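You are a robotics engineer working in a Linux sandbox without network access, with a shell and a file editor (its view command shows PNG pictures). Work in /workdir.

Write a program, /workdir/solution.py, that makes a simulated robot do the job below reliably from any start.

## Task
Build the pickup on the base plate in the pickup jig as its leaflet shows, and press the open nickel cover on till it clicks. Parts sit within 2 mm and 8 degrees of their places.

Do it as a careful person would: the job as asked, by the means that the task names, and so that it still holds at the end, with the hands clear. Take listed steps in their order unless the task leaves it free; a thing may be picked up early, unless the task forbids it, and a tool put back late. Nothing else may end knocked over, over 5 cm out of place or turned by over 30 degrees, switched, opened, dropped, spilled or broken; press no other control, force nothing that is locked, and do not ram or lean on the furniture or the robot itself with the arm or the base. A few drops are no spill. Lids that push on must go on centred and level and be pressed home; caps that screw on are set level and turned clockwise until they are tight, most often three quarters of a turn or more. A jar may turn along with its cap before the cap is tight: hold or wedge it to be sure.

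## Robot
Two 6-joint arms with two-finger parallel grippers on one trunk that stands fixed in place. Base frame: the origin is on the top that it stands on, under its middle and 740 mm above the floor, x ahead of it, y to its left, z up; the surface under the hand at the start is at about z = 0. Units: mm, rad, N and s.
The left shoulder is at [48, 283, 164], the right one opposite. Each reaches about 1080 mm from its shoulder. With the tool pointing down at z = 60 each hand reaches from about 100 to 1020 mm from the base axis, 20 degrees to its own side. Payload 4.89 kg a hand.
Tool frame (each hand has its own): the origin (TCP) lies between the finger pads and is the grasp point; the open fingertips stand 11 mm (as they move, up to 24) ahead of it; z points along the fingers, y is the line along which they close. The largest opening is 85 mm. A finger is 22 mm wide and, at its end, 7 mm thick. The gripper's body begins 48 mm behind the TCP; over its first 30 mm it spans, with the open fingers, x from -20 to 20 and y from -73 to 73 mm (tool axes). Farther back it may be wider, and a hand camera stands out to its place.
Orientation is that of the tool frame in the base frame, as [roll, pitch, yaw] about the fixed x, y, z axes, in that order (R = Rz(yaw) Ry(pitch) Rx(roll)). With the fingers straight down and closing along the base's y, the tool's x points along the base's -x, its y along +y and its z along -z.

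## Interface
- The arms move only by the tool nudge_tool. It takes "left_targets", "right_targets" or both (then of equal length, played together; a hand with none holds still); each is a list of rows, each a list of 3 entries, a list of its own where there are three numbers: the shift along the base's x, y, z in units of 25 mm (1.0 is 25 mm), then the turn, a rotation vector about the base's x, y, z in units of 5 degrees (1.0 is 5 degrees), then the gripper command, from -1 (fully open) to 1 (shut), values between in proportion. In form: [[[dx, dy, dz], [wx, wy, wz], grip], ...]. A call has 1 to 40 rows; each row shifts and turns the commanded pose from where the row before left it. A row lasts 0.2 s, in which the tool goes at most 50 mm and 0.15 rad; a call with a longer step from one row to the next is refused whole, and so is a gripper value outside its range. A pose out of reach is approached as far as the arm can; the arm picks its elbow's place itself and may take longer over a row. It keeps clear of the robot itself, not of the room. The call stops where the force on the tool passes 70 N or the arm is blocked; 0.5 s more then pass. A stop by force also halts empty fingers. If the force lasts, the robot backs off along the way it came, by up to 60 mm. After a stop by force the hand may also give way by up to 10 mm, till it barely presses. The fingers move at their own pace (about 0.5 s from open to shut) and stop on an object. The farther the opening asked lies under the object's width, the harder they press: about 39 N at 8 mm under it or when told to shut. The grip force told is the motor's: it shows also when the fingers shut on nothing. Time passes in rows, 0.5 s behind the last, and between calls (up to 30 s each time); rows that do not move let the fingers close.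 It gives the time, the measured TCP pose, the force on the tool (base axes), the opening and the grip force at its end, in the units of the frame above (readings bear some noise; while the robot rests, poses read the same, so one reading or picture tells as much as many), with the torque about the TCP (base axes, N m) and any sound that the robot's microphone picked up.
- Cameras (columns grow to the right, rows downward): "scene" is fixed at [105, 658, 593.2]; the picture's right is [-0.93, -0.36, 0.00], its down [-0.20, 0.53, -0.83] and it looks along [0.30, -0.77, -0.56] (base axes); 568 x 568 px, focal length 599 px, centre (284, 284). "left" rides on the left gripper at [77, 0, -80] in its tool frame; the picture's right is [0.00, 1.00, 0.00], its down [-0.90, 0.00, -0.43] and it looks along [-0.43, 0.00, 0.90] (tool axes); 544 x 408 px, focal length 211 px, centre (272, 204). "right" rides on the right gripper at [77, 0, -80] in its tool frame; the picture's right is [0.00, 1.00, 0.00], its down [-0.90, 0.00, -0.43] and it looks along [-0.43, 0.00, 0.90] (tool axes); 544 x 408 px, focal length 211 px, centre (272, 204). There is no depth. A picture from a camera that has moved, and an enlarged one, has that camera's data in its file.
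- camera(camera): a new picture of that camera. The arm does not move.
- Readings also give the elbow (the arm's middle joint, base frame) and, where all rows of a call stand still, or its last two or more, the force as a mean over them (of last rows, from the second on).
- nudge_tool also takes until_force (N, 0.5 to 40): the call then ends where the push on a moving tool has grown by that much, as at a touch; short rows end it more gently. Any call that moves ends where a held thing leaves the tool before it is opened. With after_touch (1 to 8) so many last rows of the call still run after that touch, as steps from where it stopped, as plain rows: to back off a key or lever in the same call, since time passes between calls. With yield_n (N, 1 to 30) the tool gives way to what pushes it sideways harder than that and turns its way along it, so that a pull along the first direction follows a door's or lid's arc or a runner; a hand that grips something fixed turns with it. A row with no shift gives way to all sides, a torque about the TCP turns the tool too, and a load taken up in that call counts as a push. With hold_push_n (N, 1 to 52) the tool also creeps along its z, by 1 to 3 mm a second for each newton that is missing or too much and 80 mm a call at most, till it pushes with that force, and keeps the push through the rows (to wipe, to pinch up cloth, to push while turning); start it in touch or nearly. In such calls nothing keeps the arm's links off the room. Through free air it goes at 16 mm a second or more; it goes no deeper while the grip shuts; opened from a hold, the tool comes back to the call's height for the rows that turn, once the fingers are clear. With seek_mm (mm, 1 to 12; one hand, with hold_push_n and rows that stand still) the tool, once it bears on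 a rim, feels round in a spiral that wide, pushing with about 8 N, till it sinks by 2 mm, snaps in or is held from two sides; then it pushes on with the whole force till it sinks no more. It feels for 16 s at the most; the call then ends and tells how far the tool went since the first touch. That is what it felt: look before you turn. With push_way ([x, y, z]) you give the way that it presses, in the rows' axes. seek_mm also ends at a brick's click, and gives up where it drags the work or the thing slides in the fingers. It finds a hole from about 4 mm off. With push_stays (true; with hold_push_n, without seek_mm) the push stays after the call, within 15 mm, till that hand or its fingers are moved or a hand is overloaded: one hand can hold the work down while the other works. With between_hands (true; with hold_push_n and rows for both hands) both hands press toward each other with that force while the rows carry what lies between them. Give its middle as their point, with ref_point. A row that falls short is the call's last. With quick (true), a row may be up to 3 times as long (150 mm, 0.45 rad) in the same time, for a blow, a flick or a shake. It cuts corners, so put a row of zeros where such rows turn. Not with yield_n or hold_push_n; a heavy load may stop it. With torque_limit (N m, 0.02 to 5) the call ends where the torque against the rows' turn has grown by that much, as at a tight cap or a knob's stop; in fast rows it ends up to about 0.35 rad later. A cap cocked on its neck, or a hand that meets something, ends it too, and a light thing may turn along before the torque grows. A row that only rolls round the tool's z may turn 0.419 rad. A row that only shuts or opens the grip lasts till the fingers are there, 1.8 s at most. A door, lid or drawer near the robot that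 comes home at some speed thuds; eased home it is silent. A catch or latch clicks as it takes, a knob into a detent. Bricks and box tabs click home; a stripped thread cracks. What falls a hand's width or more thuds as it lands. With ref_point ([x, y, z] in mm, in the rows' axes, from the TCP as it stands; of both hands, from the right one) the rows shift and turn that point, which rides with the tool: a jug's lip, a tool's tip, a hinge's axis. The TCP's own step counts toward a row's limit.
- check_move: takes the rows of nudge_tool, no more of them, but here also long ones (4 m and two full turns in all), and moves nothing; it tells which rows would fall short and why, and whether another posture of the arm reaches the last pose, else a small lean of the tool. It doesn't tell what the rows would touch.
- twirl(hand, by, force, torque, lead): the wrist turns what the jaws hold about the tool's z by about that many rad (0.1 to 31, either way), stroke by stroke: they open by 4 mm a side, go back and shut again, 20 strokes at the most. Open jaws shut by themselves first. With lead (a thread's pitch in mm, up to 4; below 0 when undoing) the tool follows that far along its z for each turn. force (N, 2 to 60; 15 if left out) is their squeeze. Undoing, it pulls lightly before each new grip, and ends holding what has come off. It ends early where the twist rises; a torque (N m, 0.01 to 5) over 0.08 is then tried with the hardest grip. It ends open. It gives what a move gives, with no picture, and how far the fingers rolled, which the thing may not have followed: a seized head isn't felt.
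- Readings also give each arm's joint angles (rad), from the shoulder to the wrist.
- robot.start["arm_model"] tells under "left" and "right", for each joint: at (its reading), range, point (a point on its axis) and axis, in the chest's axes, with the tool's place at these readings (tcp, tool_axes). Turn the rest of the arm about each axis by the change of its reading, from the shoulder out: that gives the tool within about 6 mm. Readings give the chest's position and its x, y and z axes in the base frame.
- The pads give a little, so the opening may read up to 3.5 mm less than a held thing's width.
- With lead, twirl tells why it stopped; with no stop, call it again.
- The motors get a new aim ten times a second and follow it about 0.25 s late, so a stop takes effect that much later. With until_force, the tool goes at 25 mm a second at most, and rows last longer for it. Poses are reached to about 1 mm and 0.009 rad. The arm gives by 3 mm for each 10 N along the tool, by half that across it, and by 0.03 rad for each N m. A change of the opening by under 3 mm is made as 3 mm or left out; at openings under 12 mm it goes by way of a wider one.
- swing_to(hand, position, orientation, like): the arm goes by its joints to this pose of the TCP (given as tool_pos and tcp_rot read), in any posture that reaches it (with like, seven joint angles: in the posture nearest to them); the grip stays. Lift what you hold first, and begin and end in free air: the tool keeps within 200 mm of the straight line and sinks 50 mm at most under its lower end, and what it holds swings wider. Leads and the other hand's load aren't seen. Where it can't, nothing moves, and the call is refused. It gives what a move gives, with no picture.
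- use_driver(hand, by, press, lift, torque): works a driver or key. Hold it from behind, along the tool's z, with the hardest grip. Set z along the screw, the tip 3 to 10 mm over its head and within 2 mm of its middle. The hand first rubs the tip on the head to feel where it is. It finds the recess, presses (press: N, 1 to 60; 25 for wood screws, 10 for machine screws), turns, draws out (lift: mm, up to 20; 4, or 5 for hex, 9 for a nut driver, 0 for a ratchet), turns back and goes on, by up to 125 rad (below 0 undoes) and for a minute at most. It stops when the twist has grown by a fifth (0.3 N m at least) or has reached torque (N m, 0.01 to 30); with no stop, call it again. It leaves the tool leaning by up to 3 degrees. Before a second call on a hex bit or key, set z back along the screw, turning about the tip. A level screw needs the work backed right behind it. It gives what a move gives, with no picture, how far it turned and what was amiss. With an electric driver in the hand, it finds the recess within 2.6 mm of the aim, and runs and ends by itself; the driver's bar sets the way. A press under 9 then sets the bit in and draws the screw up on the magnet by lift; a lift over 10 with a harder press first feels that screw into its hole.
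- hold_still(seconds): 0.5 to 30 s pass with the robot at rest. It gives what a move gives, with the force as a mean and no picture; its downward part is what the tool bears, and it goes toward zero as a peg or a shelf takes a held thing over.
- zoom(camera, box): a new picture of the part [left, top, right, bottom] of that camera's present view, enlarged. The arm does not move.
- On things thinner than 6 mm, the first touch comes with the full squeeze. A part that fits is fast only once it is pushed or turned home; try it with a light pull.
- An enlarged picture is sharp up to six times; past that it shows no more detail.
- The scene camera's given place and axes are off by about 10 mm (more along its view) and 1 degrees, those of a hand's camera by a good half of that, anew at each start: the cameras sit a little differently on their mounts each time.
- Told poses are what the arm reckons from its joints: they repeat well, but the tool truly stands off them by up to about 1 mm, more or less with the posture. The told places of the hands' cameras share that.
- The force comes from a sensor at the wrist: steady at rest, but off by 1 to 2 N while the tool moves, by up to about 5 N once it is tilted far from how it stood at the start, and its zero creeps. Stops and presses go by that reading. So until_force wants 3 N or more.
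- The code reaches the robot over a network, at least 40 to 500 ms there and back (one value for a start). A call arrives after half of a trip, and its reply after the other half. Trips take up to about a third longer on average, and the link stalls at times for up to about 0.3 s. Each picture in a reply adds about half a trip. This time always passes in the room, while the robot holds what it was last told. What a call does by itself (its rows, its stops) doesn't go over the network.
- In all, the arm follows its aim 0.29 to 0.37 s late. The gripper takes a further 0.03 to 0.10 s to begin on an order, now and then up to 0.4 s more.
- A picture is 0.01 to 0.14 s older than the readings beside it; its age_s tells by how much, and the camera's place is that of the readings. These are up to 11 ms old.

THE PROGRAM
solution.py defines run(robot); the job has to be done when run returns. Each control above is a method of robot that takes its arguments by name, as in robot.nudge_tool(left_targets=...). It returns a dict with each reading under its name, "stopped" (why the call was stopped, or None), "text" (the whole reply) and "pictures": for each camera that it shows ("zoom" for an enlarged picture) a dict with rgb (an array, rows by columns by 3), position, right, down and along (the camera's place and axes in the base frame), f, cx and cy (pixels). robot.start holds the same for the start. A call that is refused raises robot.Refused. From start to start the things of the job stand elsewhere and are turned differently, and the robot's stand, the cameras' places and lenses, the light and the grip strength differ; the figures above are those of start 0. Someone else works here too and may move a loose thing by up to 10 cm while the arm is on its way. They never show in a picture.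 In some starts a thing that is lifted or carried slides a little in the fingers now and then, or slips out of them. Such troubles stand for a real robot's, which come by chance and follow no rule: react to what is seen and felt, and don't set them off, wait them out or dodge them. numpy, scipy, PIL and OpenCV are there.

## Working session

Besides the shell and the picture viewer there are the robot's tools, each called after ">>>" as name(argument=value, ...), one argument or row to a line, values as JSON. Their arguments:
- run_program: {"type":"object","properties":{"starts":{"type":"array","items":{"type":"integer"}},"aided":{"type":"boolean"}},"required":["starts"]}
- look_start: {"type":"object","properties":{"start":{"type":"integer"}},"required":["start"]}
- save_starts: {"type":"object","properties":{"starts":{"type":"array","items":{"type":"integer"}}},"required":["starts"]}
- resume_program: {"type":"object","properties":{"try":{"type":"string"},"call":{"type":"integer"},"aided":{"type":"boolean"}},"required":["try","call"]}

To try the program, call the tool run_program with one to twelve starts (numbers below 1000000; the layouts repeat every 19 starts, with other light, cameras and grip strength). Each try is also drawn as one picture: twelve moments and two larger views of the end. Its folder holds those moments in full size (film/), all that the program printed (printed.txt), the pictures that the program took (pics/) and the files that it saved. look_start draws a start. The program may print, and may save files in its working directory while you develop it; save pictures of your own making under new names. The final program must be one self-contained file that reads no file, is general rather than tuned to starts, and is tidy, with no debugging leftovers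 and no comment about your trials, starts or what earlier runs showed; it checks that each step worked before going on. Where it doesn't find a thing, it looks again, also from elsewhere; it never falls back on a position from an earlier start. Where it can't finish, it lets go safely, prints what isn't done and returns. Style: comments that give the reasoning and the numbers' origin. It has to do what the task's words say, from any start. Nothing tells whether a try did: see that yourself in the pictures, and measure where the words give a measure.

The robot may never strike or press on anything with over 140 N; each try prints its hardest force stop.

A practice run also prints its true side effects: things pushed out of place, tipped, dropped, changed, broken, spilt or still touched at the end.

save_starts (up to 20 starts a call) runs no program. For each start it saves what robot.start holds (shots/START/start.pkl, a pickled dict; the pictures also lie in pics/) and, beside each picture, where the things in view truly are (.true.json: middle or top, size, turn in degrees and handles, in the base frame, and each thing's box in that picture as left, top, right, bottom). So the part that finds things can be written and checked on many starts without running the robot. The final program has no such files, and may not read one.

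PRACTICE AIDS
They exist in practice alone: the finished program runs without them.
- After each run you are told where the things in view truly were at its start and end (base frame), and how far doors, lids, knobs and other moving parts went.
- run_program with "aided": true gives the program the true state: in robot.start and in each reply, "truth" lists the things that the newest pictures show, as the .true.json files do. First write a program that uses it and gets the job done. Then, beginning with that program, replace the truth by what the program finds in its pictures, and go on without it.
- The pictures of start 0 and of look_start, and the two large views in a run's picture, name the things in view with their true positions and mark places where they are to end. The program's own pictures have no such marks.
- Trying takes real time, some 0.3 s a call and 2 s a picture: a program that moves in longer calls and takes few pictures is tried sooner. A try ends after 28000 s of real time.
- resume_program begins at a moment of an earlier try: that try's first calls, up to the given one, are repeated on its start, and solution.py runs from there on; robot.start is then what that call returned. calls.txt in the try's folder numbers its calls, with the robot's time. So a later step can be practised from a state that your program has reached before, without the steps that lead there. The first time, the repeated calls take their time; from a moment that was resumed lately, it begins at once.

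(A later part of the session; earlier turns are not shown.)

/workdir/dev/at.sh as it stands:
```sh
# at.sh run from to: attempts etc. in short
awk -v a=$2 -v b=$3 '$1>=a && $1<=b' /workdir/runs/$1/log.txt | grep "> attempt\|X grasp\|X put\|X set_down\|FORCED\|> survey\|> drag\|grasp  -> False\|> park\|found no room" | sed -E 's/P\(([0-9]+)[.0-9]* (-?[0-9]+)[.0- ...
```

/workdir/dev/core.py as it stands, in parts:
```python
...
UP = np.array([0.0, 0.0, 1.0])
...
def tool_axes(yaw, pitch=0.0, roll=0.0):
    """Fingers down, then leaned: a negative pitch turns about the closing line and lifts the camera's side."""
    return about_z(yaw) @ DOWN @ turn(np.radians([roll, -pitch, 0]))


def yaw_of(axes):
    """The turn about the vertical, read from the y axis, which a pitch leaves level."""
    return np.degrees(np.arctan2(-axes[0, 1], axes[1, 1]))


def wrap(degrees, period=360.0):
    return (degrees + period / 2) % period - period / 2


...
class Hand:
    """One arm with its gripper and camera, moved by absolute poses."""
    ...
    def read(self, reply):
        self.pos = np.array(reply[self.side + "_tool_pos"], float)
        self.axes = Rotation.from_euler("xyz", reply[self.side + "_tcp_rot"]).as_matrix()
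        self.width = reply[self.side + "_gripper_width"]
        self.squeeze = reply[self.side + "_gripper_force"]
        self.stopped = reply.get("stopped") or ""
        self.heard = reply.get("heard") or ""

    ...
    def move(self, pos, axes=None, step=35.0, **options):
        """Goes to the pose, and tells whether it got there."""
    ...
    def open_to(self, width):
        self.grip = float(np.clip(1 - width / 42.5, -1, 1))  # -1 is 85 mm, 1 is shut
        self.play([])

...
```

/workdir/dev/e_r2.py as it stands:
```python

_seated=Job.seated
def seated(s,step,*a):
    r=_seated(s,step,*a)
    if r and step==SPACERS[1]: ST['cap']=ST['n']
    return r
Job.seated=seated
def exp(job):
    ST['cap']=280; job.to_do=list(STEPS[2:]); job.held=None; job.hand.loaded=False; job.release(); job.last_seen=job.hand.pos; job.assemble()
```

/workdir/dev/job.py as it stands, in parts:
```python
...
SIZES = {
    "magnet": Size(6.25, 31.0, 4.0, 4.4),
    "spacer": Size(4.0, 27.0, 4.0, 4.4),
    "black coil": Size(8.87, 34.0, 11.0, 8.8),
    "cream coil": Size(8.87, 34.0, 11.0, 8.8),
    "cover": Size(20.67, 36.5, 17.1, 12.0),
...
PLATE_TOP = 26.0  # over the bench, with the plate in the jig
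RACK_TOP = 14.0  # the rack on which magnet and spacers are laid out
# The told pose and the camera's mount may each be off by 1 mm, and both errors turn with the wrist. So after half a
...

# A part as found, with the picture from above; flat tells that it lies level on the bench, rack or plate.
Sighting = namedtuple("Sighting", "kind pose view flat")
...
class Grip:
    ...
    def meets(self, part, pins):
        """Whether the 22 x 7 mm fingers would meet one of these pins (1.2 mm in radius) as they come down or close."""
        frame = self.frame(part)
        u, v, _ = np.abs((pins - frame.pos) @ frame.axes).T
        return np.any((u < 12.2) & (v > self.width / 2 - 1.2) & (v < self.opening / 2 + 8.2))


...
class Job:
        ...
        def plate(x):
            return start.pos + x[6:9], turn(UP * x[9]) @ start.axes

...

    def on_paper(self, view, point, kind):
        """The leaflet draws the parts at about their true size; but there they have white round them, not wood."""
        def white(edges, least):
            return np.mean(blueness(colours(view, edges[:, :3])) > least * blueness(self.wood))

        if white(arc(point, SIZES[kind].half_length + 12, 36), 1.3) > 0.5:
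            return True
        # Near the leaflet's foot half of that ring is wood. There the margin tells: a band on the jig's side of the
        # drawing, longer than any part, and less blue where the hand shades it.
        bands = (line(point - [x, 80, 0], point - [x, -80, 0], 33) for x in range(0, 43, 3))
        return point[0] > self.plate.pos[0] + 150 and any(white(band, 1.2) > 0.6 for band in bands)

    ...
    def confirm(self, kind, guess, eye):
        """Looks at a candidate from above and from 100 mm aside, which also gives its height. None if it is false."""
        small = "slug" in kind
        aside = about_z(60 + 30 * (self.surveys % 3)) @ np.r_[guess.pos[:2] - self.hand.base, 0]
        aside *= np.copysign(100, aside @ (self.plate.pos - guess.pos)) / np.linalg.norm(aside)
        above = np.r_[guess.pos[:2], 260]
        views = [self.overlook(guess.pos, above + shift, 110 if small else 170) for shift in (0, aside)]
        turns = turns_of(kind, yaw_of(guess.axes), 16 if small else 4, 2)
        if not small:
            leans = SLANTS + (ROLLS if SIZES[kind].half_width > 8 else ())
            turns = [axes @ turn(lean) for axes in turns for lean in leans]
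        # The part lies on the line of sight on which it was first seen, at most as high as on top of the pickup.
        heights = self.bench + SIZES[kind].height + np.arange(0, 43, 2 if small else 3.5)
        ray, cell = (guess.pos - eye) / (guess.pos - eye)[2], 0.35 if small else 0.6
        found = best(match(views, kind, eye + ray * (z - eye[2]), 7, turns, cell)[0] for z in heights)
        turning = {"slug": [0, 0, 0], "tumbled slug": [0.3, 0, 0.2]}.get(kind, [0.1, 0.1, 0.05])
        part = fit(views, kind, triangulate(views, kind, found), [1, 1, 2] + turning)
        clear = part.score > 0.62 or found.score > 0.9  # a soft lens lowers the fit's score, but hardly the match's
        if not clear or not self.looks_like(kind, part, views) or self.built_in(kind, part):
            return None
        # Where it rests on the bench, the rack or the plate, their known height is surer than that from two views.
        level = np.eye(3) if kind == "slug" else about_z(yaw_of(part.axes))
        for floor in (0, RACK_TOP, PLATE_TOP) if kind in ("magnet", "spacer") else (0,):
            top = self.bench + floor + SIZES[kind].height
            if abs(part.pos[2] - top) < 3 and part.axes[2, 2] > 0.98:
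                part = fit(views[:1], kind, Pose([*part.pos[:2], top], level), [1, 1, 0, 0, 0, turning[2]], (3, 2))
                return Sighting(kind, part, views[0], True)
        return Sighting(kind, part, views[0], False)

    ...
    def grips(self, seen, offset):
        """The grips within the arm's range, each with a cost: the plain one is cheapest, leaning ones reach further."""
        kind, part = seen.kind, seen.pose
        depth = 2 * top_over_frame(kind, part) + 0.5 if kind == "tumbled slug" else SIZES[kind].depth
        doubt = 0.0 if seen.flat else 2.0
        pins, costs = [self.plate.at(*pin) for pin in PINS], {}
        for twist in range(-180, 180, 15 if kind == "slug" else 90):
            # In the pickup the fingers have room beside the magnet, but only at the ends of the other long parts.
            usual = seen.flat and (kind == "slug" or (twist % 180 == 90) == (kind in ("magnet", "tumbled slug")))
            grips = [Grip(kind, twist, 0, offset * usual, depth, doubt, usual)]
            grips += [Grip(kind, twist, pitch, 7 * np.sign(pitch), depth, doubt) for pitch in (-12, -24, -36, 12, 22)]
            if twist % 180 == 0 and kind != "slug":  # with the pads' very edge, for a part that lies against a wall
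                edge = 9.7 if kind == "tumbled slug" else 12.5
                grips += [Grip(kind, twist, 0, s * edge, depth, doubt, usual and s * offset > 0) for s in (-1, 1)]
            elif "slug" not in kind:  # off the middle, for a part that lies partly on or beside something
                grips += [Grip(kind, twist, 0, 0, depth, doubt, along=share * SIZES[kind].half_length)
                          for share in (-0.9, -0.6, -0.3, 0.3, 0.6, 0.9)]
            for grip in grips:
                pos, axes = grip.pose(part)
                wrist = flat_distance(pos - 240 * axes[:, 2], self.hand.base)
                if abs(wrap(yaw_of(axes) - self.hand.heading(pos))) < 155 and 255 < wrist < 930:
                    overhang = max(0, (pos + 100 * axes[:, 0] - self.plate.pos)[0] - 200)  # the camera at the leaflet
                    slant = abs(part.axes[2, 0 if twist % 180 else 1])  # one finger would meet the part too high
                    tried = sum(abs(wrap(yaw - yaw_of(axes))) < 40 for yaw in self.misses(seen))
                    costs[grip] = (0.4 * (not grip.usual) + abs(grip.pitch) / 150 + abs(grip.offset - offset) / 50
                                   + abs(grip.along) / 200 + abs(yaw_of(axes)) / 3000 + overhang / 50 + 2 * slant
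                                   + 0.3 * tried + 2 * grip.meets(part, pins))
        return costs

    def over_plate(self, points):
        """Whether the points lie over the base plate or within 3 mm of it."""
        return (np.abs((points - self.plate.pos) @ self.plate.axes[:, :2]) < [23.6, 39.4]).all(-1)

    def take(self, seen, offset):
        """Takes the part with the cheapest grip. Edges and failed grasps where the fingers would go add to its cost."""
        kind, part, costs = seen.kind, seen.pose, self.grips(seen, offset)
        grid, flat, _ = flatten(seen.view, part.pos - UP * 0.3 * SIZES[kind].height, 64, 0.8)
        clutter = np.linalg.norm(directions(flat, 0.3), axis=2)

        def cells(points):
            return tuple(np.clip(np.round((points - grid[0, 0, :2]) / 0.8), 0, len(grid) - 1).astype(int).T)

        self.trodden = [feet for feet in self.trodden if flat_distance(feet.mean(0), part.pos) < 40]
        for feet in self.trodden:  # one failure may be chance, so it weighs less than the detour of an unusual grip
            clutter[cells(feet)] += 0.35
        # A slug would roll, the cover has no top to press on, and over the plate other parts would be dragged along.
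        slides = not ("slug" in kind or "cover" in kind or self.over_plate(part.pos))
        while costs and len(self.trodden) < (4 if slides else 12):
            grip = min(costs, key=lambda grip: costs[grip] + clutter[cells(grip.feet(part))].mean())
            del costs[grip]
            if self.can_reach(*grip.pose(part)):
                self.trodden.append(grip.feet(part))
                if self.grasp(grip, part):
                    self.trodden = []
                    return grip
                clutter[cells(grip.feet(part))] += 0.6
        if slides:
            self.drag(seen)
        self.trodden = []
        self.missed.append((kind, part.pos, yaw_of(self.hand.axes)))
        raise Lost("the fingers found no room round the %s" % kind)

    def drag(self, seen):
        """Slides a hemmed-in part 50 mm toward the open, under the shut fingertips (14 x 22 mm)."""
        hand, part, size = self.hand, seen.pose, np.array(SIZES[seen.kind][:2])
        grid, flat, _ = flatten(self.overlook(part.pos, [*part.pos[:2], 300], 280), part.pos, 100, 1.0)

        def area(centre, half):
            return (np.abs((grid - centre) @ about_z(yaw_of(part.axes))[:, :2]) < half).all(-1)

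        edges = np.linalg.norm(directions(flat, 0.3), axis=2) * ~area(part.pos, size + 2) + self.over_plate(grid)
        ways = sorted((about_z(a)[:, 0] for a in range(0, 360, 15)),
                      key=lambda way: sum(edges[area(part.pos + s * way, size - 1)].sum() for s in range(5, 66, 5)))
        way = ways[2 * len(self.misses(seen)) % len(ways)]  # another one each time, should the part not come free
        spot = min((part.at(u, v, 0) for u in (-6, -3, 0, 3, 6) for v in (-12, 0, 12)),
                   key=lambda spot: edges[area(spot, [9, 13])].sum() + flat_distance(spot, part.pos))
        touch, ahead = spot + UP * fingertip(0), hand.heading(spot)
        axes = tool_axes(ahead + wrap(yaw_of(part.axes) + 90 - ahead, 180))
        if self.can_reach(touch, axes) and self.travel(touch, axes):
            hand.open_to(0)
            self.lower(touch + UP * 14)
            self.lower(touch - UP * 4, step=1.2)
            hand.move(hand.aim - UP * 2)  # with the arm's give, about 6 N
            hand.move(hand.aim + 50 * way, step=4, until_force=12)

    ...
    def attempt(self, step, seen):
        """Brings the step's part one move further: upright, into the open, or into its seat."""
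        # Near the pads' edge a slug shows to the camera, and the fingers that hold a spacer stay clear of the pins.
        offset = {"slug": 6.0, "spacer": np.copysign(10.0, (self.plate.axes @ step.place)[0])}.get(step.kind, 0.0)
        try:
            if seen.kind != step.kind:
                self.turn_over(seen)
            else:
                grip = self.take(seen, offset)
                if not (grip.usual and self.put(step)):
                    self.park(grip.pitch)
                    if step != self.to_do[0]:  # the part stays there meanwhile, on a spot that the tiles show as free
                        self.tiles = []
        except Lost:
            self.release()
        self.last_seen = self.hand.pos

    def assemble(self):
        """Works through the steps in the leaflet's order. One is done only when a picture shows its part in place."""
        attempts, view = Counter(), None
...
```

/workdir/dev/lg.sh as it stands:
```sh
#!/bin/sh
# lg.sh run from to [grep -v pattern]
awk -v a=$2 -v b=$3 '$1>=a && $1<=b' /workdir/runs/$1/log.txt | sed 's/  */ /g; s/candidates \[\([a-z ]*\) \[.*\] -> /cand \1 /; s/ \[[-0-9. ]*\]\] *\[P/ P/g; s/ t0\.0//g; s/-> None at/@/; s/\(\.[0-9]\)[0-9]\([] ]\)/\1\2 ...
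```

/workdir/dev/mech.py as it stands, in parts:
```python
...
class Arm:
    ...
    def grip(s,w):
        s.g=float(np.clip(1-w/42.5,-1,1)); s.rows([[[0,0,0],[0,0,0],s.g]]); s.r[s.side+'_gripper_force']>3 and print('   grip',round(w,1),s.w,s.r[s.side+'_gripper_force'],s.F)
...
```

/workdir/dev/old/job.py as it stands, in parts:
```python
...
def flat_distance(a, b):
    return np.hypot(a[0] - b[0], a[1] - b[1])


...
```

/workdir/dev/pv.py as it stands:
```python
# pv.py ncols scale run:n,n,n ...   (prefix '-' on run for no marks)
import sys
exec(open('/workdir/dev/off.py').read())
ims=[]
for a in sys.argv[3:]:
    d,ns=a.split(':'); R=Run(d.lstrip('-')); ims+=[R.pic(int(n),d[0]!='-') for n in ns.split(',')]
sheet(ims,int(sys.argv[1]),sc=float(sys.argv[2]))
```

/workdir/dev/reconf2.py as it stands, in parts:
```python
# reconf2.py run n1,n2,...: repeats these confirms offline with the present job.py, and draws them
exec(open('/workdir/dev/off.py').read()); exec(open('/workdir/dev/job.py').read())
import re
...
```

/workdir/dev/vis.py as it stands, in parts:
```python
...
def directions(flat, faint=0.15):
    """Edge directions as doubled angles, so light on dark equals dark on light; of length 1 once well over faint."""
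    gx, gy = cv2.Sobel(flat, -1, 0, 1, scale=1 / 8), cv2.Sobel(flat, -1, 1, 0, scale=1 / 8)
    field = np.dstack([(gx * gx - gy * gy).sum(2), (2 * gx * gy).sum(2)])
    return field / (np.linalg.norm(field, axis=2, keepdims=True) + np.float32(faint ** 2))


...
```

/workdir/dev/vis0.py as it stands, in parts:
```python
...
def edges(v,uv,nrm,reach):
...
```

```bash
cd /workdir; W=170 sh dev/lg.sh 080_start303 0 105 | head -90
```

```text
 0 begin
 2 open_to [68.5] @ [373.3 -101.1 68.6] F [0.1 0.4 0.2] w 68.5 q 0.0 
 5 cand spacer [[P(363.2 -102.2 18.4 y-0.0 s0.82) P(349.2 -93.2 18.4 y-0.0 s0.62) [368.9 -95.4 354.0]]]
 9 confirm [spacer P(363.2 -102.2 18.4 y-0.0 s0.82) [368.9 -95.4 354.0]] -> [spacer P(363.3 -101.7 14.8 y-0.3 t6.2 s0.73) V7 False] m0.7 P(363.3 -101.7 14.8 y-0.3 t6.2 s0
 9 > attempt [spacer(12.6, 0) [spacer P(363.3 -101.7 14.8 y-0.3 t6.2 s0.73) V7 False]] t=374
 10 > grasp [G(0,0,12) P(363.3 -101.7 14.8 y-0.3 t6.2 s0.73)] t=374
 13 open_to [63.0] @ [376.0 -101.8 94.7] F [0.1 0.2 0.7] w 63.2 q 0.0 
 14 match spacer d[0.3 0.0 0.0] s0.59
 14 X grasp Lost('the spacer is no longer there')
 14 X take Lost('the spacer is no longer there')
 15 open_to [71.2] @ [376.0 -101.7 94.6] F [0.1 0.0 0.6] w 71.2 q 0.2 
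 19 match plate d[0.0 -0.3 0.0] s0.8 fit P(335.0 -101.3 26.4 y0.1 s0.94)
 19 match spacer d[-1.5 1.5 0.0] s0.37
 19 seated [spacer(12.6, 0) V19] -> False
 21 cand spacer [[P(362.9 -101.7 18.4 y-0.0 s0.81) P(349.9 -92.7 18.4 y-0.0 s0.63) P(349.9 -110.7 18.4 y-0.0 s0.62) [371.3 -95.0 353.5]]]
 25 confirm [spacer P(362.9 -101.7 18.4 y-0.0 s0.81) [371.3 -95.0 353.5]] -> [spacer P(363.3 -101.7 14.2 y-0.3 t0.1 s0.82) V23 False] m0.7 P(363.3 -101.7 14.2 y-0.3 t0.1 
 25 > attempt [spacer(12.6, 0) [spacer P(363.3 -101.7 14.2 y-0.3 t0.1 s0.82) V23 False]] t=392
 26 > grasp [G(-90,12,7) P(363.3 -101.7 14.2 y-0.3 t0.1 s0.82)] t=392
 29 open_to [17.0] @ [363.9 -103.3 94.5] F [-0.1 0.4 0.6] w 16.8 q 0.0 
 30 match spacer d[-0.6 1.2 0.0] s0.9 fit P(362.7 -100.6 14.2 y-0.3 t0.1 s0.99)
 31 lower [[362.7 -102.3 48.9]] -> 2.9 at [362.3 -101.7 51.9] F [-0.1 -0.1 1.3] w 16.8 q 0.2 STOP
 31 grasp -> False
 32 > grasp [G(90,0,0,a16) P(363.3 -101.7 14.2 y-0.3 t0.1 s0.82)] t=403
 36 open_to [17.0] @ [361.8 -85.0 94.9] F [-0.2 0.0 -0.3] w 16.8 q 0.0 
 37 match spacer d[0.9 1.2 0.0] s0.9 fit P(364.1 -100.5 14.2 y-0.5 t0.1 s0.95)
 38 lower [[364.2 -84.3 47.2]] -> 2.7 at [364.7 -84.0 50.0] F [-0.6 0.3 1.5] w 16.8 q 0.1 STOP
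 38 grasp -> False
 39 > grasp [G(-180,0,0) P(363.3 -101.7 14.2 y-0.3 t0.1 s0.82)] t=416
 43 open_to [63.0] @ [364.7 -101.4 95.6] F [0.0 0.1 -0.2] w 63.7 q 0.1 
 44 match spacer d[0.0 2.1 0.0] s0.9 fit P(363.2 -99.6 14.2 y-0.3 t0.1 s0.95)
 45 lower [[363.2 -99.6 43.2]] -> 0.8 at [362.8 -99.7 44.1] F [-0.1 -0.3 0.9] w 63.7 q 0.0 
 46 match spacer d[0.0 -0.3 0.0] s0.8 fit P(363.4 -99.7 14.2 y-0.2 t0.1 s0.87)
 48 lower [[363.4 -99.7 27.8]] -> 15.9 at [364.2 -100.5 43.8] F [-0.1 -0.2 3.0] w 63.2 q 0.0 STOP
 49 open_to [67.2] @ [364.2 -100.4 42.9] F [-0.4 0.0 0.8] w 67.2 q 0.0 
 50 grasp -> False
 50 > drag [[spacer P(363.3 -101.7 14.2 y-0.3 t0.1 s0.82) V23 False]] t=438
 57 open_to [0] @ [365.6 -102.7 94.6] F [-0.1 -0.1 -0.4] w 0.0 q 25.1 
 58 move [0.7 0.9 -42.6] went [0.4 1.5 -42.8] F [0.0 -0.2 0.6] 
 58 lower [[366.3 -101.7 51.9]] -> -0.1 at [366.0 -101.2 51.8] F [0.0 -0.2 0.6] w 0.0 q 24.8 
 59 move [0.3 -0.5 -17.8] went [0.1 0.0 -8.1] F [-0.2 -0.4 1.3] stopped in row 10 (left hand): the force on the tool changed
 59 lower [[366.3 -101.7 33.9]] -> 9.7 at [366.1 -101.2 43.7] F [-0.2 -0.4 1.3] w 0.0 q 24.7 STOP
 60 move [0.1 -0.4 -2.4] went [0.3 -0.1 -0.4] F [0.2 0.3 4.3] 
 61 move [43.1 -25.2 -0.4] went [42.4 -24.7 -2.4] F [0.0 0.5 0.5] 
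 61 X take Lost('the fingers found no room round the spacer')
 62 open_to [8.0] @ [408.8 -126.0 40.9] F [-0.2 0.4 0.5] w 8.0 q 0.1 
 67 match plate d[0.3 0.3 0.0] s0.8 fit P(335.5 -101.1 26.4 y0.2 s0.93)
 67 match spacer d[-1.2 1.5 0.0] s0.35
 67 seated [spacer(12.6, 0) V67] -> False
 69 cand spacer [[P(368.8 -101.1 34.4 y-4.0 s0.62) P(373.8 -135.1 34.4 y4.0 s0.60) [400.4 -117.0 353.6]]]
 69 cand tipped spacer [[P(369.8 -102.1 22.4 y-0.0 s0.69) P(377.8 -137.1 22.4 y-0.0 s0.68) [400.4 -117.0 353.6]]]
 73 confirm [spacer P(368.8 -101.1 34.4 y-4.0 s0.62) [400.4 -117.0 353.6]] -> [spacer P(363.4 -101.6 14.1 y-0.3 t0.1 s0.66) V71 False] m0.7 P(363.4 -101.6 14.1 y-0.3 t0.1
 77 confirm [spacer P(373.8 -135.1 34.4 y4.0 s0.60) [400.4 -117.0 353.6]] -> None m0.5 P(371.0 -137.1 15.4 y-0.0 t2.6 s0.50)
 81 confirm [tipped spacer P(369.8 -102.1 22.4 y-0.0 s0.69) [400.4 -117.0 353.6]] -> None m0.7 P(365.1 -101.1 14.0 y-0.3 t0.3 s0.58)
 85 confirm [tipped spacer P(377.8 -137.1 22.4 y-0.0 s0.68) [400.4 -117.0 353.6]] -> None m0.5 P(373.0 -140.6 13.7 y-0.1 t20.0 s0.36)
 85 cand spacer [[P(326.8 -102.1 34.4 y-0.0 s0.89) P(361.8 -101.1 4.4 y-0.0 s0.81) P(318.8 -90.1 4.4 y-0.0 s0.62) [400.4 -117.0 353.6]]]
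 89 confirm [spacer P(326.8 -102.1 34.4 y-0.0 s0.89) [400.4 -117.0 353.6]] -> None m0.8 P(324.8 -100.6 29.8 y-0.7 t2.9 s0.97)
 93 confirm [spacer P(361.8 -101.1 4.4 y-0.0 s0.81) [400.4 -117.0 353.6]] -> [spacer P(363.2 -102.0 18.4 y-0.2 s0.69) V91 True] m0.7 P(363.3 -101.9 15.4 y-0.2 t7.1 s0.65)
 93 cand tipped spacer [[P(363.8 -102.1 8.4 y-0.0 s0.86) P(327.8 -101.1 22.4 y-0.0 s0.82) P(377.8 -137.1 22.4 y-0.0 s0.68) P(467.8 -153.1 38.4 y12.0 s0.67) [400.4 -117.0 
 97 confirm [tipped spacer P(363.8 -102.1 8.4 y-0.0 s0.86) [400.4 -117.0 353.6]] -> None m0.7 P(365.4 -101.5 14.3 y-0.3 t0.6 s0.56)
 101 confirm [tipped spacer P(327.8 -101.1 22.4 y-0.0 s0.82) [400.4 -117.0 353.6]] -> None m0.6 P(326.9 -101.0 47.1 y-0.6 t1.8 s0.56)
 105 confirm [spacer P(318.8 -90.1 4.4 y-0.0 s0.62) [400.4 -117.0 353.6]] -> None m0.6 P(324.9 -100.8 30.3 y-0.6 t3.1 s0.96)
```

```bash
cd /workdir; python dev/pv.py 2 1.0 -080_start303:23,25,30,53 2>&1 | tail -3
```

```text
(no output)
```

View /workdir/pics/a.png

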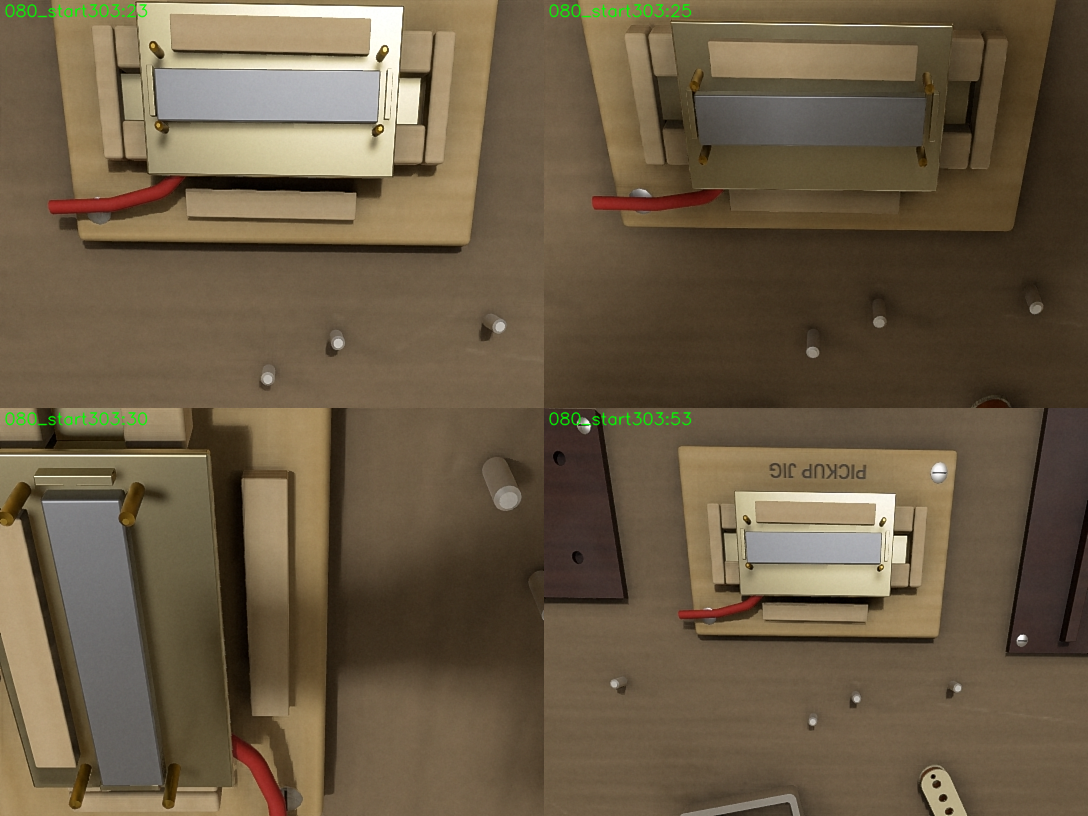

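```bash
cd /workdir; cat dev/core.py > solution.py; cat >> solution.py <<'EOF'

def run(robot):
    h=Hand(robot,'right'); J=np.array([335.4,-101.3,0])
    h.open_to(0)
    for yaw,half in ((90,7),(0,11)):
        ax=tool_axes(yaw)
        for d in (-2,0,1.5,3,4.5,6,7.5):
            p=J+[-(20.6+half+d),0,0]
            h.move(p+UP*75,ax); h.move(p+UP*54,ax,step=8); h.move(p+UP*28,step=1.2,until_force=4)
            print(yaw,'gap %.1f'%(J[0]-h.pos[0]-20.6-half),'tips at z %.1f'%(h.pos[2]-23.7))
            h.move(np.r_[h.aim[:2],75])
EOF
```

```text
(no output)
```

>>> run_program(
  starts=[303],
  aided=true,
)

```text
start 303: the program ran to its end; ended at 113 s after 57 calls; force stops 0; side effects: none; picture: runs/081_start303/film.png
truly, at the start (base frame, mm): bar magnet middle [327.0, 48.0, 16.0], turned -79.0 degrees; maple spacer middle [279.0, 52.0, 16.0], turned -89.0 degrees; maple spacer middle [362.0, 50.0, 16.0], turned -90.0 degrees; cream slug coil middle [478.0, -15.0, 6.0], turned -151.0 degrees; black screw coil middle [241.0, -98.0, 6.0], turned 21.0 degrees; pole slug middle [400.0, -211.0, 7.0], turned -148.0 degrees; open nickel cover middle [488.0, -145.0, 9.0], turned -78.0 degrees; pickup leaflet middle [629.0, -100.0, 133.0], turned -90.0 degrees; brass tuner washer middle [400.0, 240.0, 15.0], turned -90.0 degrees; brass tuner washer middle [400.0, 280.0, 15.0], turned -90.0 degrees; brass tuner washer middle [400.0, 320.0, 15.0], turned -90.0 degrees; resonator leaflet middle [629.0, -700.0, 133.0], turned -90.0 degrees; cracked bridge middle [355.0, -450.0, 8.0], turned -90.0 degrees; ukulele tuner middle [319.0, 218.0, 21.0], turned -90.0 degrees; white bone nut middle [465.0, 375.0, 5.0], turned -90.0 degrees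; brass tuner washer middle [400.0, 360.0, 15.0], turned -90.0 degrees
truly, at the end (base frame, mm): bar magnet middle [327.0, 48.0, 16.0], turned -79.0 degrees; maple spacer middle [279.0, 52.0, 16.0], turned -89.0 degrees; maple spacer middle [362.0, 50.0, 16.0], turned -90.0 degrees; cream slug coil middle [478.0, -15.0, 6.0], turned -151.0 degrees; black screw coil middle [241.0, -98.0, 6.0], turned 21.0 degrees; pole slug middle [193.0, -262.0, 7.0], turned 8.0 degrees; pole slug middle [231.0, -29.0, 7.0], turned 105.0 degrees; pole slug middle [400.0, -211.0, 7.0], turned -148.0 degrees; open nickel cover middle [488.0, -145.0, 9.0], turned -78.0 degrees; pickup base plate middle [341.0, -113.0, 24.0], turned -90.0 degrees; pickup leaflet middle [629.0, -100.0, 133.0], turned -90.0 degrees; ukulele tuner middle [319.0, 218.0, 21.0], turned -90.0 degrees; brass tuner washer middle [400.0, 240.0, 15.0], turned -90.0 degrees; brass tuner washer middle [400.0, 280.0, 15.0], turned -90.0 degrees; brass tuner washer middle [400.0, 320.0, 15.0], turned -90.0 degrees; white bone nut middle [465.0, 375.0, 5.0], turned -90.0 degrees
90 gap -2.2 tips at z 25.7
90 gap -0.1 tips at z 20.3
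90 gap 1.2 tips at z 19.8
90 gap 3.2 tips at z 19.8
90 gap 4.7 tips at z 19.8
90 gap 6.7 tips at z 10.2
90 gap 6.7 tips at z 10.1
0 gap -2.2 tips at z 26.1
0 gap -0.2 tips at z 26.0
0 gap 1.2 tips at z 10.3
0 gap 3.3 tips at z 10.1
0 gap 3.9 tips at z 10.0
0 gap 6.0 tips at z 10.1
0 gap 7.1 tips at z 10.2
```

```bash
cd /workdir; python - <<'EOF'
s=open('dev/job.py').read()
def rep(a,b):
    global s
    assert s.count(a)==1,a
    s=s.replace(a,b)
rep('''                    if step != self.to_do[0]:  # the part stays there meanwhile, on a spot that the tiles show as free
                        self.tiles = []
''','')
rep('''        self.last_seen = self.hand.pos
''','''        self.last_seen = self.hand.pos
        if step != self.to_do[0]:  # an earlier step has to be done again; the part waits where the tiles show room
            self.tiles = []
''')
rep('''        clutter = np.linalg.norm(directions(flat, 0.3), axis=2)
''','''        clutter = np.linalg.norm(directions(flat, 0.3), axis=2)
        clutter += self.over_plate(grid) * (part.pos[2] < self.plate.pos[2])  # it has few edges, but stands higher
''')
rep('''                    costs[grip] = (0.4 * (not grip.usual) + abs(grip.pitch) / 150 + abs(grip.offset - offset) / 50
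                                   + abs(grip.along) / 200 + abs(yaw_of(axes)) / 3000 + overhang / 50 + 2 * slant
                                   + 0.3 * tried + 2 * grip.meets(part, pins))
''','''                    costs[grip] = (0.4 * (not grip.usual) + abs(grip.offset - offset * grip.usual) / 50
                                   + abs(grip.pitch) / 150 + abs(grip.along) / 200 + abs(yaw_of(axes)) / 3000
                                   + overhang / 50 + 2 * slant + 0.3 * tried + 2 * grip.meets(part, pins))
''')
rep('''        """Slides a hemmed-in part 50 mm toward the open, under the shut fingertips (14 x 22 mm)."""''',
'''        """Slides a hemmed-in part 50 mm toward the open, under the shut fingers (22 mm across it, 25 mm along it)."""''')
rep('''for u in (-6, -3, 0, 3, 6) for v in (-12, 0, 12)),
                   key=lambda spot: edges[area(spot, [9, 13])].sum() + flat_distance(spot, part.pos))''',
'''for u in range(-10, 11, 5) for v in (-12, 0, 12)),
                   key=lambda spot: edges[area(spot, [12, 13])].sum() + flat_distance(spot, part.pos))''')
rep('''tool_axes(ahead + wrap(yaw_of(part.axes) + 90 - ahead, 180))''','''tool_axes(ahead + wrap(yaw_of(part.axes) - ahead, 180))''')
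open('dev/job.py','w').write(s)
EOF
awk 'length>120' dev/job.py; sed -i "s/ST\['cap'\]=280/ST['cap']=130/" dev/e_r2.py; python dev/res.py 077_start303 236 dev/e_r2.py
```

```text
(no output)
```

>>> resume_program(
  try="077_start303",
  call=236,
  aided=true,
)

```text
start 303: the program ran to its end; ended at 543 s after 131 calls; force stops 0; side effects: none; picture: runs/082_start303/film.png
truly, at the start (base frame, mm): bar magnet middle [327.0, 48.0, 16.0], turned -79.0 degrees; maple spacer middle [279.0, 52.0, 16.0], turned -89.0 degrees; maple spacer middle [362.0, 50.0, 16.0], turned -90.0 degrees; cream slug coil middle [478.0, -15.0, 6.0], turned -151.0 degrees; black screw coil middle [241.0, -98.0, 6.0], turned 21.0 degrees; pole slug middle [400.0, -211.0, 7.0], turned -148.0 degrees; open nickel cover middle [488.0, -145.0, 9.0], turned -78.0 degrees; pickup leaflet middle [629.0, -100.0, 133.0], turned -90.0 degrees; brass tuner washer middle [400.0, 240.0, 15.0], turned -90.0 degrees; brass tuner washer middle [400.0, 280.0, 15.0], turned -90.0 degrees; brass tuner washer middle [400.0, 320.0, 15.0], turned -90.0 degrees; resonator leaflet middle [629.0, -700.0, 133.0], turned -90.0 degrees; cracked bridge middle [355.0, -450.0, 8.0], turned -90.0 degrees; ukulele tuner middle [319.0, 218.0, 21.0], turned -90.0 degrees; white bone nut middle [465.0, 375.0, 5.0], turned -90.0 degrees; brass tuner washer middle [400.0, 360.0, 15.0], turned -90.0 degrees
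truly, at the end (base frame, mm): bar magnet middle [336.0, -101.0, 28.0], turned 90.0 degrees; maple spacer middle [384.0, -107.0, 4.0], turned -97.0 degrees; maple spacer middle [322.0, -100.0, 28.0], turned 90.0 degrees; black screw coil middle [241.0, -98.0, 6.0], turned 21.0 degrees; pole slug middle [406.0, -78.0, 7.0], turned 116.0 degrees; pole slug middle [428.0, -103.0, 2.0], turned 85.0 degrees; pole slug middle [400.0, -22.0, 7.0], turned -73.0 degrees; pole slug middle [400.0, -211.0, 7.0], turned -148.0 degrees; open nickel cover middle [488.0, -145.0, 9.0], turned -78.0 degrees; pickup base plate middle [341.0, -114.0, 24.0], turned -90.0 degrees; pickup leaflet middle [629.0, -100.0, 133.0], turned -90.0 degrees; ukulele tuner middle [319.0, 218.0, 21.0], turned -90.0 degrees; cracked bridge middle [355.0, -450.0, 8.0], turned -90.0 degrees; brass tuner washer middle [400.0, 240.0, 15.0], turned -90.0 degrees; brass thumb screw middle [320.0, -547.0, 62.0], turned -90.0 degrees
        ^^^^^^^^^^^^^^^^^^^^^^^^^^^^^
RuntimeError: dev cap
 calls 131 t 543.0 retries 9
```

```bash
cd /workdir; W=150 sh dev/lg.sh 082_start303 0 135 "confirm\|cand " | head -100
```

```text
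 0 begin
 2 open_to [68.5] @ [373.3 -101.1 68.6] F [0.1 0.4 0.2] w 68.5 q 0.0 
 9 > attempt [spacer(12.6, 0) [spacer P(363.4 -101.7 15.3 y-0.3 t11.4 s0.76) V7 False]] t=374
 10 > grasp [G(0,0,12) P(363.4 -101.7 15.3 y-0.3 t11.4 s0.76)] t=374
 13 open_to [63.0] @ [375.9 -101.8 94.9] F [-0.2 -0.4 0.5] w 63.2 q 0.0 
 14 match spacer d[-0.3 0.3 0.0] s0.7 fit P(363.0 -101.6 15.3 y-0.2 t11.4 s0.53)
 15 lower [[375.5 -101.6 44.3]] -> -0.2 at [376.2 -102.1 44.1] F [0.0 0.0 0.7] w 63.2 q 0.2 
 16 match spacer d[3.6 0.0 0.0] s0.5 fit P(366.2 -101.7 15.3 y0.5 t11.4 s0.40)
 18 lower [[378.7 -101.5 28.9]] -> -0.0 at [378.7 -102.0 28.9] F [-0.3 0.1 0.3] w 63.2 q 0.1 
 19 open_to [49.5] @ [378.8 -102.1 31.2] F [0.5 -1.3 4.4] w 49.6 q 0.1 
 20 X grasp Lost('the fingers did not close on the spacer')
 20 X take Lost('the fingers did not close on the spacer')
 21 open_to [57.6] @ [378.8 -102.0 31.2] F [0.0 -0.2 0.3] w 57.6 q 0.1 
 26 match plate d[0.0 0.0 0.0] s0.8 fit P(335.0 -101.0 26.4 y0.2 s0.94)
 26 match spacer d[-1.8 1.5 0.0] s0.38
 26 seated [spacer(12.6, 0) V26] -> False
 32 > attempt [spacer(12.6, 0) [spacer P(363.3 -101.9 14.9 y-0.3 t5.9 s0.73) V30 False]] t=404
 33 > grasp [G(90,0,0) P(363.3 -101.9 14.9 y-0.3 t5.9 s0.73)] t=404
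 36 open_to [17.0] @ [363.1 -101.9 95.3] F [0.0 0.3 0.3] w 17.6 q 0.0 
 37 match spacer d[1.2 -0.6 0.0] s0.7 fit P(364.3 -102.5 14.9 y0.1 t5.9 s0.77)
 38 lower [[364.3 -102.5 47.9]] -> 2.3 at [364.5 -103.4 50.3] F [-0.5 0.1 1.2] w 17.6 q 0.1 STOP
 38 grasp -> False
 39 > grasp [G(0,0,12) P(363.3 -101.9 14.9 y-0.3 t5.9 s0.73)] t=415
 43 open_to [63.0] @ [376.5 -102.7 95.4] F [0.1 0.1 0.4] w 63.2 q 0.2 
 44 match spacer d[0.9 0.3 0.0] s0.56
 44 X grasp Lost('the spacer is no longer there')
 44 X take Lost('the spacer is no longer there')
 45 open_to [71.2] @ [376.5 -102.7 95.4] F [-0.1 0.2 0.5] w 71.2 q 0.1 
 49 match plate d[0.3 0.0 0.0] s0.8 fit P(335.4 -100.9 26.4 y0.2 s0.98)
 49 match spacer d[-1.8 1.5 0.0] s0.36
 49 seated [spacer(12.6, 0) V49] -> False
 55 > attempt [spacer(12.6, 0) [spacer P(363.4 -101.7 13.9 y-0.4 t0.3 s0.78) V53 False]] t=434
 56 > grasp [G(90,0,0,a16) P(363.4 -101.7 13.9 y-0.4 t0.3 s0.78)] t=434
 59 open_to [17.0] @ [363.6 -86.0 95.5] F [0.3 0.0 0.6] w 17.6 q 0.0 
 60 match spacer d[0.9 1.5 0.0] s0.9 fit P(364.3 -100.3 13.9 y-0.4 t0.3 s0.97)
 61 lower [[364.4 -84.1 47.0]] -> 3.2 at [365.6 -85.2 50.2] F [0.2 0.1 1.6] w 17.6 q 0.1 STOP
 61 grasp -> False
 61 > drag [[spacer P(363.4 -101.7 13.9 y-0.4 t0.3 s0.78) V53 False]] t=446
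 68 open_to [0] @ [373.1 -89.8 94.8] F [0.1 -0.2 0.0] w 0.0 q 25.0 
 69 move [0.3 0.0 -43.0] went [0.0 -0.3 -42.5] F [0.3 -0.4 0.4] 
 69 lower [[373.4 -89.7 51.7]] -> 0.5 at [373.1 -90.1 52.3] F [0.3 -0.4 0.4] w 0.0 q 25.2 
 70 move [0.3 0.3 -18.5] went [0.3 -0.4 -14.4] F [0.0 0.2 1.0] stopped in row 16 (left hand): the force on the tool changed
 70 lower [[373.4 -89.7 33.7]] -> 4.1 at [373.4 -90.5 37.9] F [0.0 0.2 1.0] w 0.0 q 21.4 STOP
 71 move [0.0 0.4 -2.4] went [0.0 0.0 -0.2] F [-0.9 1.1 5.3] 
 72 move [43.3 -24.6 -0.4] went [43.1 -24.1 -1.8] F [-0.5 -0.4 0.2] 
 72 X take Lost('the fingers found no room round the spacer')
 73 open_to [8.0] @ [416.5 -114.6 35.8] F [-0.6 -0.3 0.2] w 8.0 q 0.0 
 78 match plate d[-0.3 0.0 0.0] s0.8 fit P(335.2 -100.9 26.4 y0.1 s0.93)
 78 match spacer d[-1.8 1.2 0.0] s0.36
 78 seated [spacer(12.6, 0) V78] -> False
 88 > attempt [spacer(12.6, 0) [tipped spacer P(383.7 -107.6 8.4 y-7.0 s1.00) V86 True]] t=486
 88 > turn_over [[tipped spacer P(383.7 -107.6 8.4 y-7.0 s1.00) V86 True]] t=486
 88 > survey [] t=486
 106 free_spots [170] -> [[[275.2 149.1 0.4] 1.0] [[205.2 109.1 0.4] -102.1] [[285.2 149.1 0.4] 1.9] [[205.2 99.1 0.4] -103.4] [[175.2 79.1 0.4] -94.6
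 108 > grasp [G(0,0,0) P(383.7 -107.6 8.4 y-7.0 s1.00)] t=508
 111 open_to [63.0] @ [383.7 -108.2 94.8] F [-0.3 0.3 0.4] w 63.2 q 0.1 
 112 match tipped spacer d[-0.3 0.3 0.0] s0.9 fit P(383.6 -107.4 8.4 y-6.8 s1.00)
 113 lower [[383.6 -107.4 37.4]] -> 0.4 at [384.2 -108.6 37.9] F [0.2 -0.1 0.5] w 63.2 q 0.2 
 114 match tipped spacer d[0.0 0.3 0.0] s0.9 fit P(383.6 -107.2 8.4 y-6.8 s1.00)
 116 lower [[383.6 -107.2 21.4]] -> 6.7 at [383.5 -107.5 28.2] F [0.0 0.9 1.6] w 63.2 q 0.0 STOP
 117 open_to [67.2] @ [384.2 -107.1 28.0] F [-0.3 -0.3 0.1] w 67.2 q 0.1 
 118 grasp -> False
 119 > grasp [G(90,0,0) P(383.7 -107.6 8.4 y-7.0 s1.00)] t=525
 123 open_to [13.0] @ [384.1 -106.9 95.3] F [0.4 -0.3 0.2] w 12.8 q 0.1 
 124 match tipped spacer d[0.9 0.9 0.0] s0.9 fit P(384.6 -106.6 8.4 y-6.9 s1.00)
 125 lower [[384.6 -106.6 41.3]] -> 0.0 at [385.2 -105.9 41.4] F [0.1 -0.4 0.7] w 12.8 q 0.0 
 126 match tipped spacer d[-0.3 -0.3 0.0] s0.9 fit P(384.3 -106.9 8.4 y-6.9 s1.00)
 128 lower [[384.3 -106.9 25.3]] -> 8.8 at [384.6 -106.2 34.2] F [0.6 -0.6 0.9] w 12.8 q 0.2 STOP
 129 open_to [16.8] @ [384.6 -106.2 34.2] F [0.6 -0.7 0.2] w 16.8 q 0.0 
 130 grasp -> False
 131 > grasp [G(90,0,0,a-24) P(383.7 -107.6 8.4 y-7.0 s1.00)] t=543
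 131 X grasp RuntimeError('dev cap')
 131 X take RuntimeError('dev cap')
 131 X turn_over RuntimeError('dev cap')
 131 X attempt RuntimeError('dev cap')
 131 END t=543 Traceback (most recent call last):
```

```bash
cd /workdir; python - <<'EOF'
s=open('dev/job.py').read()
def rep(a,b):
    global s
    assert s.count(a)==1,a
    s=s.replace(a,b)
rep('''    def over_plate(self, points):
        """Whether the points lie over the base plate or within 3 mm of it."""
        return (np.abs((points - self.plate.pos) @ self.plate.axes[:, :2]) < [23.6, 39.4]).all(-1)

''','')
rep('''    def on_paper(self, view, point, kind):''','''    def jig_height(self, points):
        """How high the jig stands over the bench there: its board, or the plate with the walls at its ends."""
        off = np.abs((points - self.plate.pos) @ self.plate.axes[:, :2])
        return np.where((off < [20.6, 50.0]).all(-1), PLATE_TOP, BOARD_TOP * (off < [40.0, 63.5]).all(-1))

    def on_paper(self, view, point, kind):''')
rep('''RACK_TOP = 14.0 ''','''BOARD_TOP = 10.0  # the jig's board
RACK_TOP = 14.0 ''')
rep('''        # Where it rests on the bench, the rack or the plate, their known height is surer than that from two views.
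''','''        # Where it rests on the bench, the jig or the rack, their known height is surer than that from two views.
''')
rep('''        for floor in (0, RACK_TOP, PLATE_TOP) if kind in ("magnet", "spacer") else (0,):''',
'''        for floor in (0, self.jig_height(part.pos) or RACK_TOP) if kind in ("magnet", "spacer") else (0,):''')
rep('''flat tells that it lies level on the bench, rack or plate.''','''flat tells that it lies level on the bench, jig or rack.''')
rep('''        clutter += self.over_plate(grid) * (part.pos[2] < self.plate.pos[2])  # it has few edges, but stands higher
''','''        tips = max(1, part.pos[2] - self.bench - SIZES[kind].depth + 2)  # they would land on anything higher
        clutter += 3 * (self.jig_height(grid) > tips)  # the jig has few edges, but is sure to be there
''')
rep('''        slides = not ("slug" in kind or "cover" in kind or self.over_plate(part.pos))
''','''        slides = not ("slug" in kind or "cover" in kind) and self.jig_height(part.pos) < PLATE_TOP
''')
rep('''        edges = np.linalg.norm(directions(flat, 0.3), axis=2) * ~area(part.pos, size + 2) + self.over_plate(grid)
''','''        edges = np.linalg.norm(directions(flat, 0.3), axis=2) * ~area(part.pos, size + 2)
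        edges += 3 * (self.bench + self.jig_height(grid) > part.pos[2] - 1)
''')
rep('''for s in range(5, 66, 5)''','''for s in range(5, 76, 5)''')
open('dev/job.py','w').write(s)
EOF
awk 'length>120' dev/job.py; grep -n "14 mm under" dev/vis.py;  sed -i "s/ST\['cap'\]=130/ST['cap']=260/" dev/e_r2.py; python dev/res.py 077_start303 236 dev/e_r2.py
```

```text
98:    # The jig's board, 80 x 127 mm and 14 mm under the plate's top, with the plate in its middle.
```

>>> resume_program(
  try="077_start303",
  call=236,
  aided=true,
)

```text
start 303: the program ran to its end; ended at 772 s after 261 calls; force stops 0; side effects: none; picture: runs/083_start303/film.png
truly, at the start (base frame, mm): bar magnet middle [327.0, 48.0, 16.0], turned -79.0 degrees; maple spacer middle [279.0, 52.0, 16.0], turned -89.0 degrees; maple spacer middle [362.0, 50.0, 16.0], turned -90.0 degrees; cream slug coil middle [478.0, -15.0, 6.0], turned -151.0 degrees; black screw coil middle [241.0, -98.0, 6.0], turned 21.0 degrees; pole slug middle [400.0, -211.0, 7.0], turned -148.0 degrees; open nickel cover middle [488.0, -145.0, 9.0], turned -78.0 degrees; pickup leaflet middle [629.0, -100.0, 133.0], turned -90.0 degrees; brass tuner washer middle [400.0, 240.0, 15.0], turned -90.0 degrees; brass tuner washer middle [400.0, 280.0, 15.0], turned -90.0 degrees; brass tuner washer middle [400.0, 320.0, 15.0], turned -90.0 degrees; resonator leaflet middle [629.0, -700.0, 133.0], turned -90.0 degrees; cracked bridge middle [355.0, -450.0, 8.0], turned -90.0 degrees; ukulele tuner middle [319.0, 218.0, 21.0], turned -90.0 degrees; white bone nut middle [465.0, 375.0, 5.0], turned -90.0 degrees; brass tuner washer middle [400.0, 360.0, 15.0], turned -90.0 degrees
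truly, at the end (base frame, mm): bar magnet middle [336.0, -102.0, 28.0], turned 90.0 degrees; maple spacer middle [361.0, -110.0, 12.0], turned -94.0 degrees; maple spacer middle [322.0, -101.0, 28.0], turned 90.0 degrees; cream slug coil middle [478.0, -15.0, 6.0], turned -151.0 degrees; black screw coil middle [241.0, -98.0, 6.0], turned 21.0 degrees; pole slug middle [406.0, -78.0, 7.0], turned 116.0 degrees; pole slug middle [419.0, -102.0, 7.0], turned 160.0 degrees; pole slug middle [400.0, -22.0, 7.0], turned -73.0 degrees; pole slug middle [400.0, -211.0, 7.0], turned -148.0 degrees; open nickel cover middle [488.0, -145.0, 9.0], turned -78.0 degrees; pickup base plate middle [341.0, -114.0, 24.0], turned -90.0 degrees; pickup leaflet middle [629.0, -100.0, 133.0], turned -90.0 degrees; cracked bridge middle [355.0, -450.0, 8.0], turned -90.0 degrees
        ^^^^^^^^^^^^^^^^^^^^^^^^^^^^^
RuntimeError: dev cap
 calls 261 t 771.8 retries 8
```

```bash
cd /workdir; W=130 sh dev/lg.sh 083_start303 0 135 "confirm\|cand \|match plate\|seated\|X take\|match spacer d.-1" | head -90; W=1500 sh dev/at.sh 083_start303 135 300
```

```text
 0 begin
 2 open_to [68.5] @ [373.3 -101.1 68.6] F [0.1 0.4 0.2] w 68.5 q 0.0 
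 9 > attempt [spacer(12.6, 0) [spacer P(363.3 -101.5 14.4 y-0.2 s1.00) V7 True]] t=374
 10 > grasp [G(0,0,12) P(363.3 -101.5 14.4 y-0.2 s1.00)] t=374
 13 open_to [63.0] @ [375.7 -101.9 94.7] F [-0.2 -0.3 0.6] w 63.2 q 0.0 
 14 match spacer d[0.9 0.0 0.0] s0.56
 14 X grasp Lost('the spacer is no longer there')
 15 open_to [71.2] @ [375.7 -101.9 94.6] F [-0.2 -0.3 0.6] w 71.2 q 0.2 
 25 > attempt [spacer(12.6, 0) [spacer P(363.3 -101.8 14.4 y-0.3 s1.00) V23 True]] t=391
 26 > grasp [G(0,0,10) P(363.3 -101.8 14.4 y-0.3 s1.00)] t=391
 29 open_to [63.0] @ [373.6 -101.4 94.4] F [0.1 0.0 0.4] w 63.2 q 0.1 
 30 match spacer d[1.5 0.6 0.0] s0.55
 30 X grasp Lost('the spacer is no longer there')
 31 open_to [71.2] @ [373.6 -101.4 94.4] F [0.1 0.0 0.3] w 71.2 q 0.0 
 89 > survey [[0 0 0]] t=485
 119 > attempt [spacer(12.6, 0) [tipped spacer P(365.5 -101.6 13.2 y-0.3 t1.6 s0.65) V117 False]] t=538
 119 > turn_over [[tipped spacer P(365.5 -101.6 13.2 y-0.3 t1.6 s0.65) V117 False]] t=538
 119 > survey [] t=538
 149 X grasp fingers did not close on the tipped spacer'); 261 SURV;
```

```bash
cd /workdir; grep -H "confirm \[tipped \(spacer\|magnet\).*\] -> \[tipped" runs/0[5-8]*/log.txt | sed -E 's/runs\///; s/\/log.txt: */:/; s/ +confirm \[tipped ([a-z]+) .*-> \[tipped [a-z]+ P\(([0-9]+)[.0-9]* (-?[0-9]+)[.0-9]* ([0-9]+)[^V]*V[0-9]+ (True|False)\] (m[.0-9]+) .* (s[.0-9]+)\)/ \1 \2,\3,\4 \5 \6 \7/' | head -50
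```

```text
060_start173:149 spacer 288,150,21 False m0.95 s1.00
060_start173:196 spacer 175,100,8 True m0.96 s1.00
072_start202:211 spacer 312,96,8 True m0.95 s1.00
072_start202:329 spacer 446,-39,8 True m0.96 s1.00
077_start303:415 spacer 366,-101,11 False m0.69 s0.63
077_start303:454 spacer 365,-101,13 False m0.73 s0.65
077_start303:571 spacer 365,-101,13 False m0.72 s0.66
077_start304:445 spacer 327,171,14 False m0.95 s1.00
077_start304:534 spacer 281,171,13 False m0.95 s1.00
077_start304:623 spacer 244,169,13 False m0.93 s0.97
082_start303:88 spacer 383,-107,8 True m0.94 s1.00
083_start303:119 spacer 365,-101,13 False m0.68 s0.65
```

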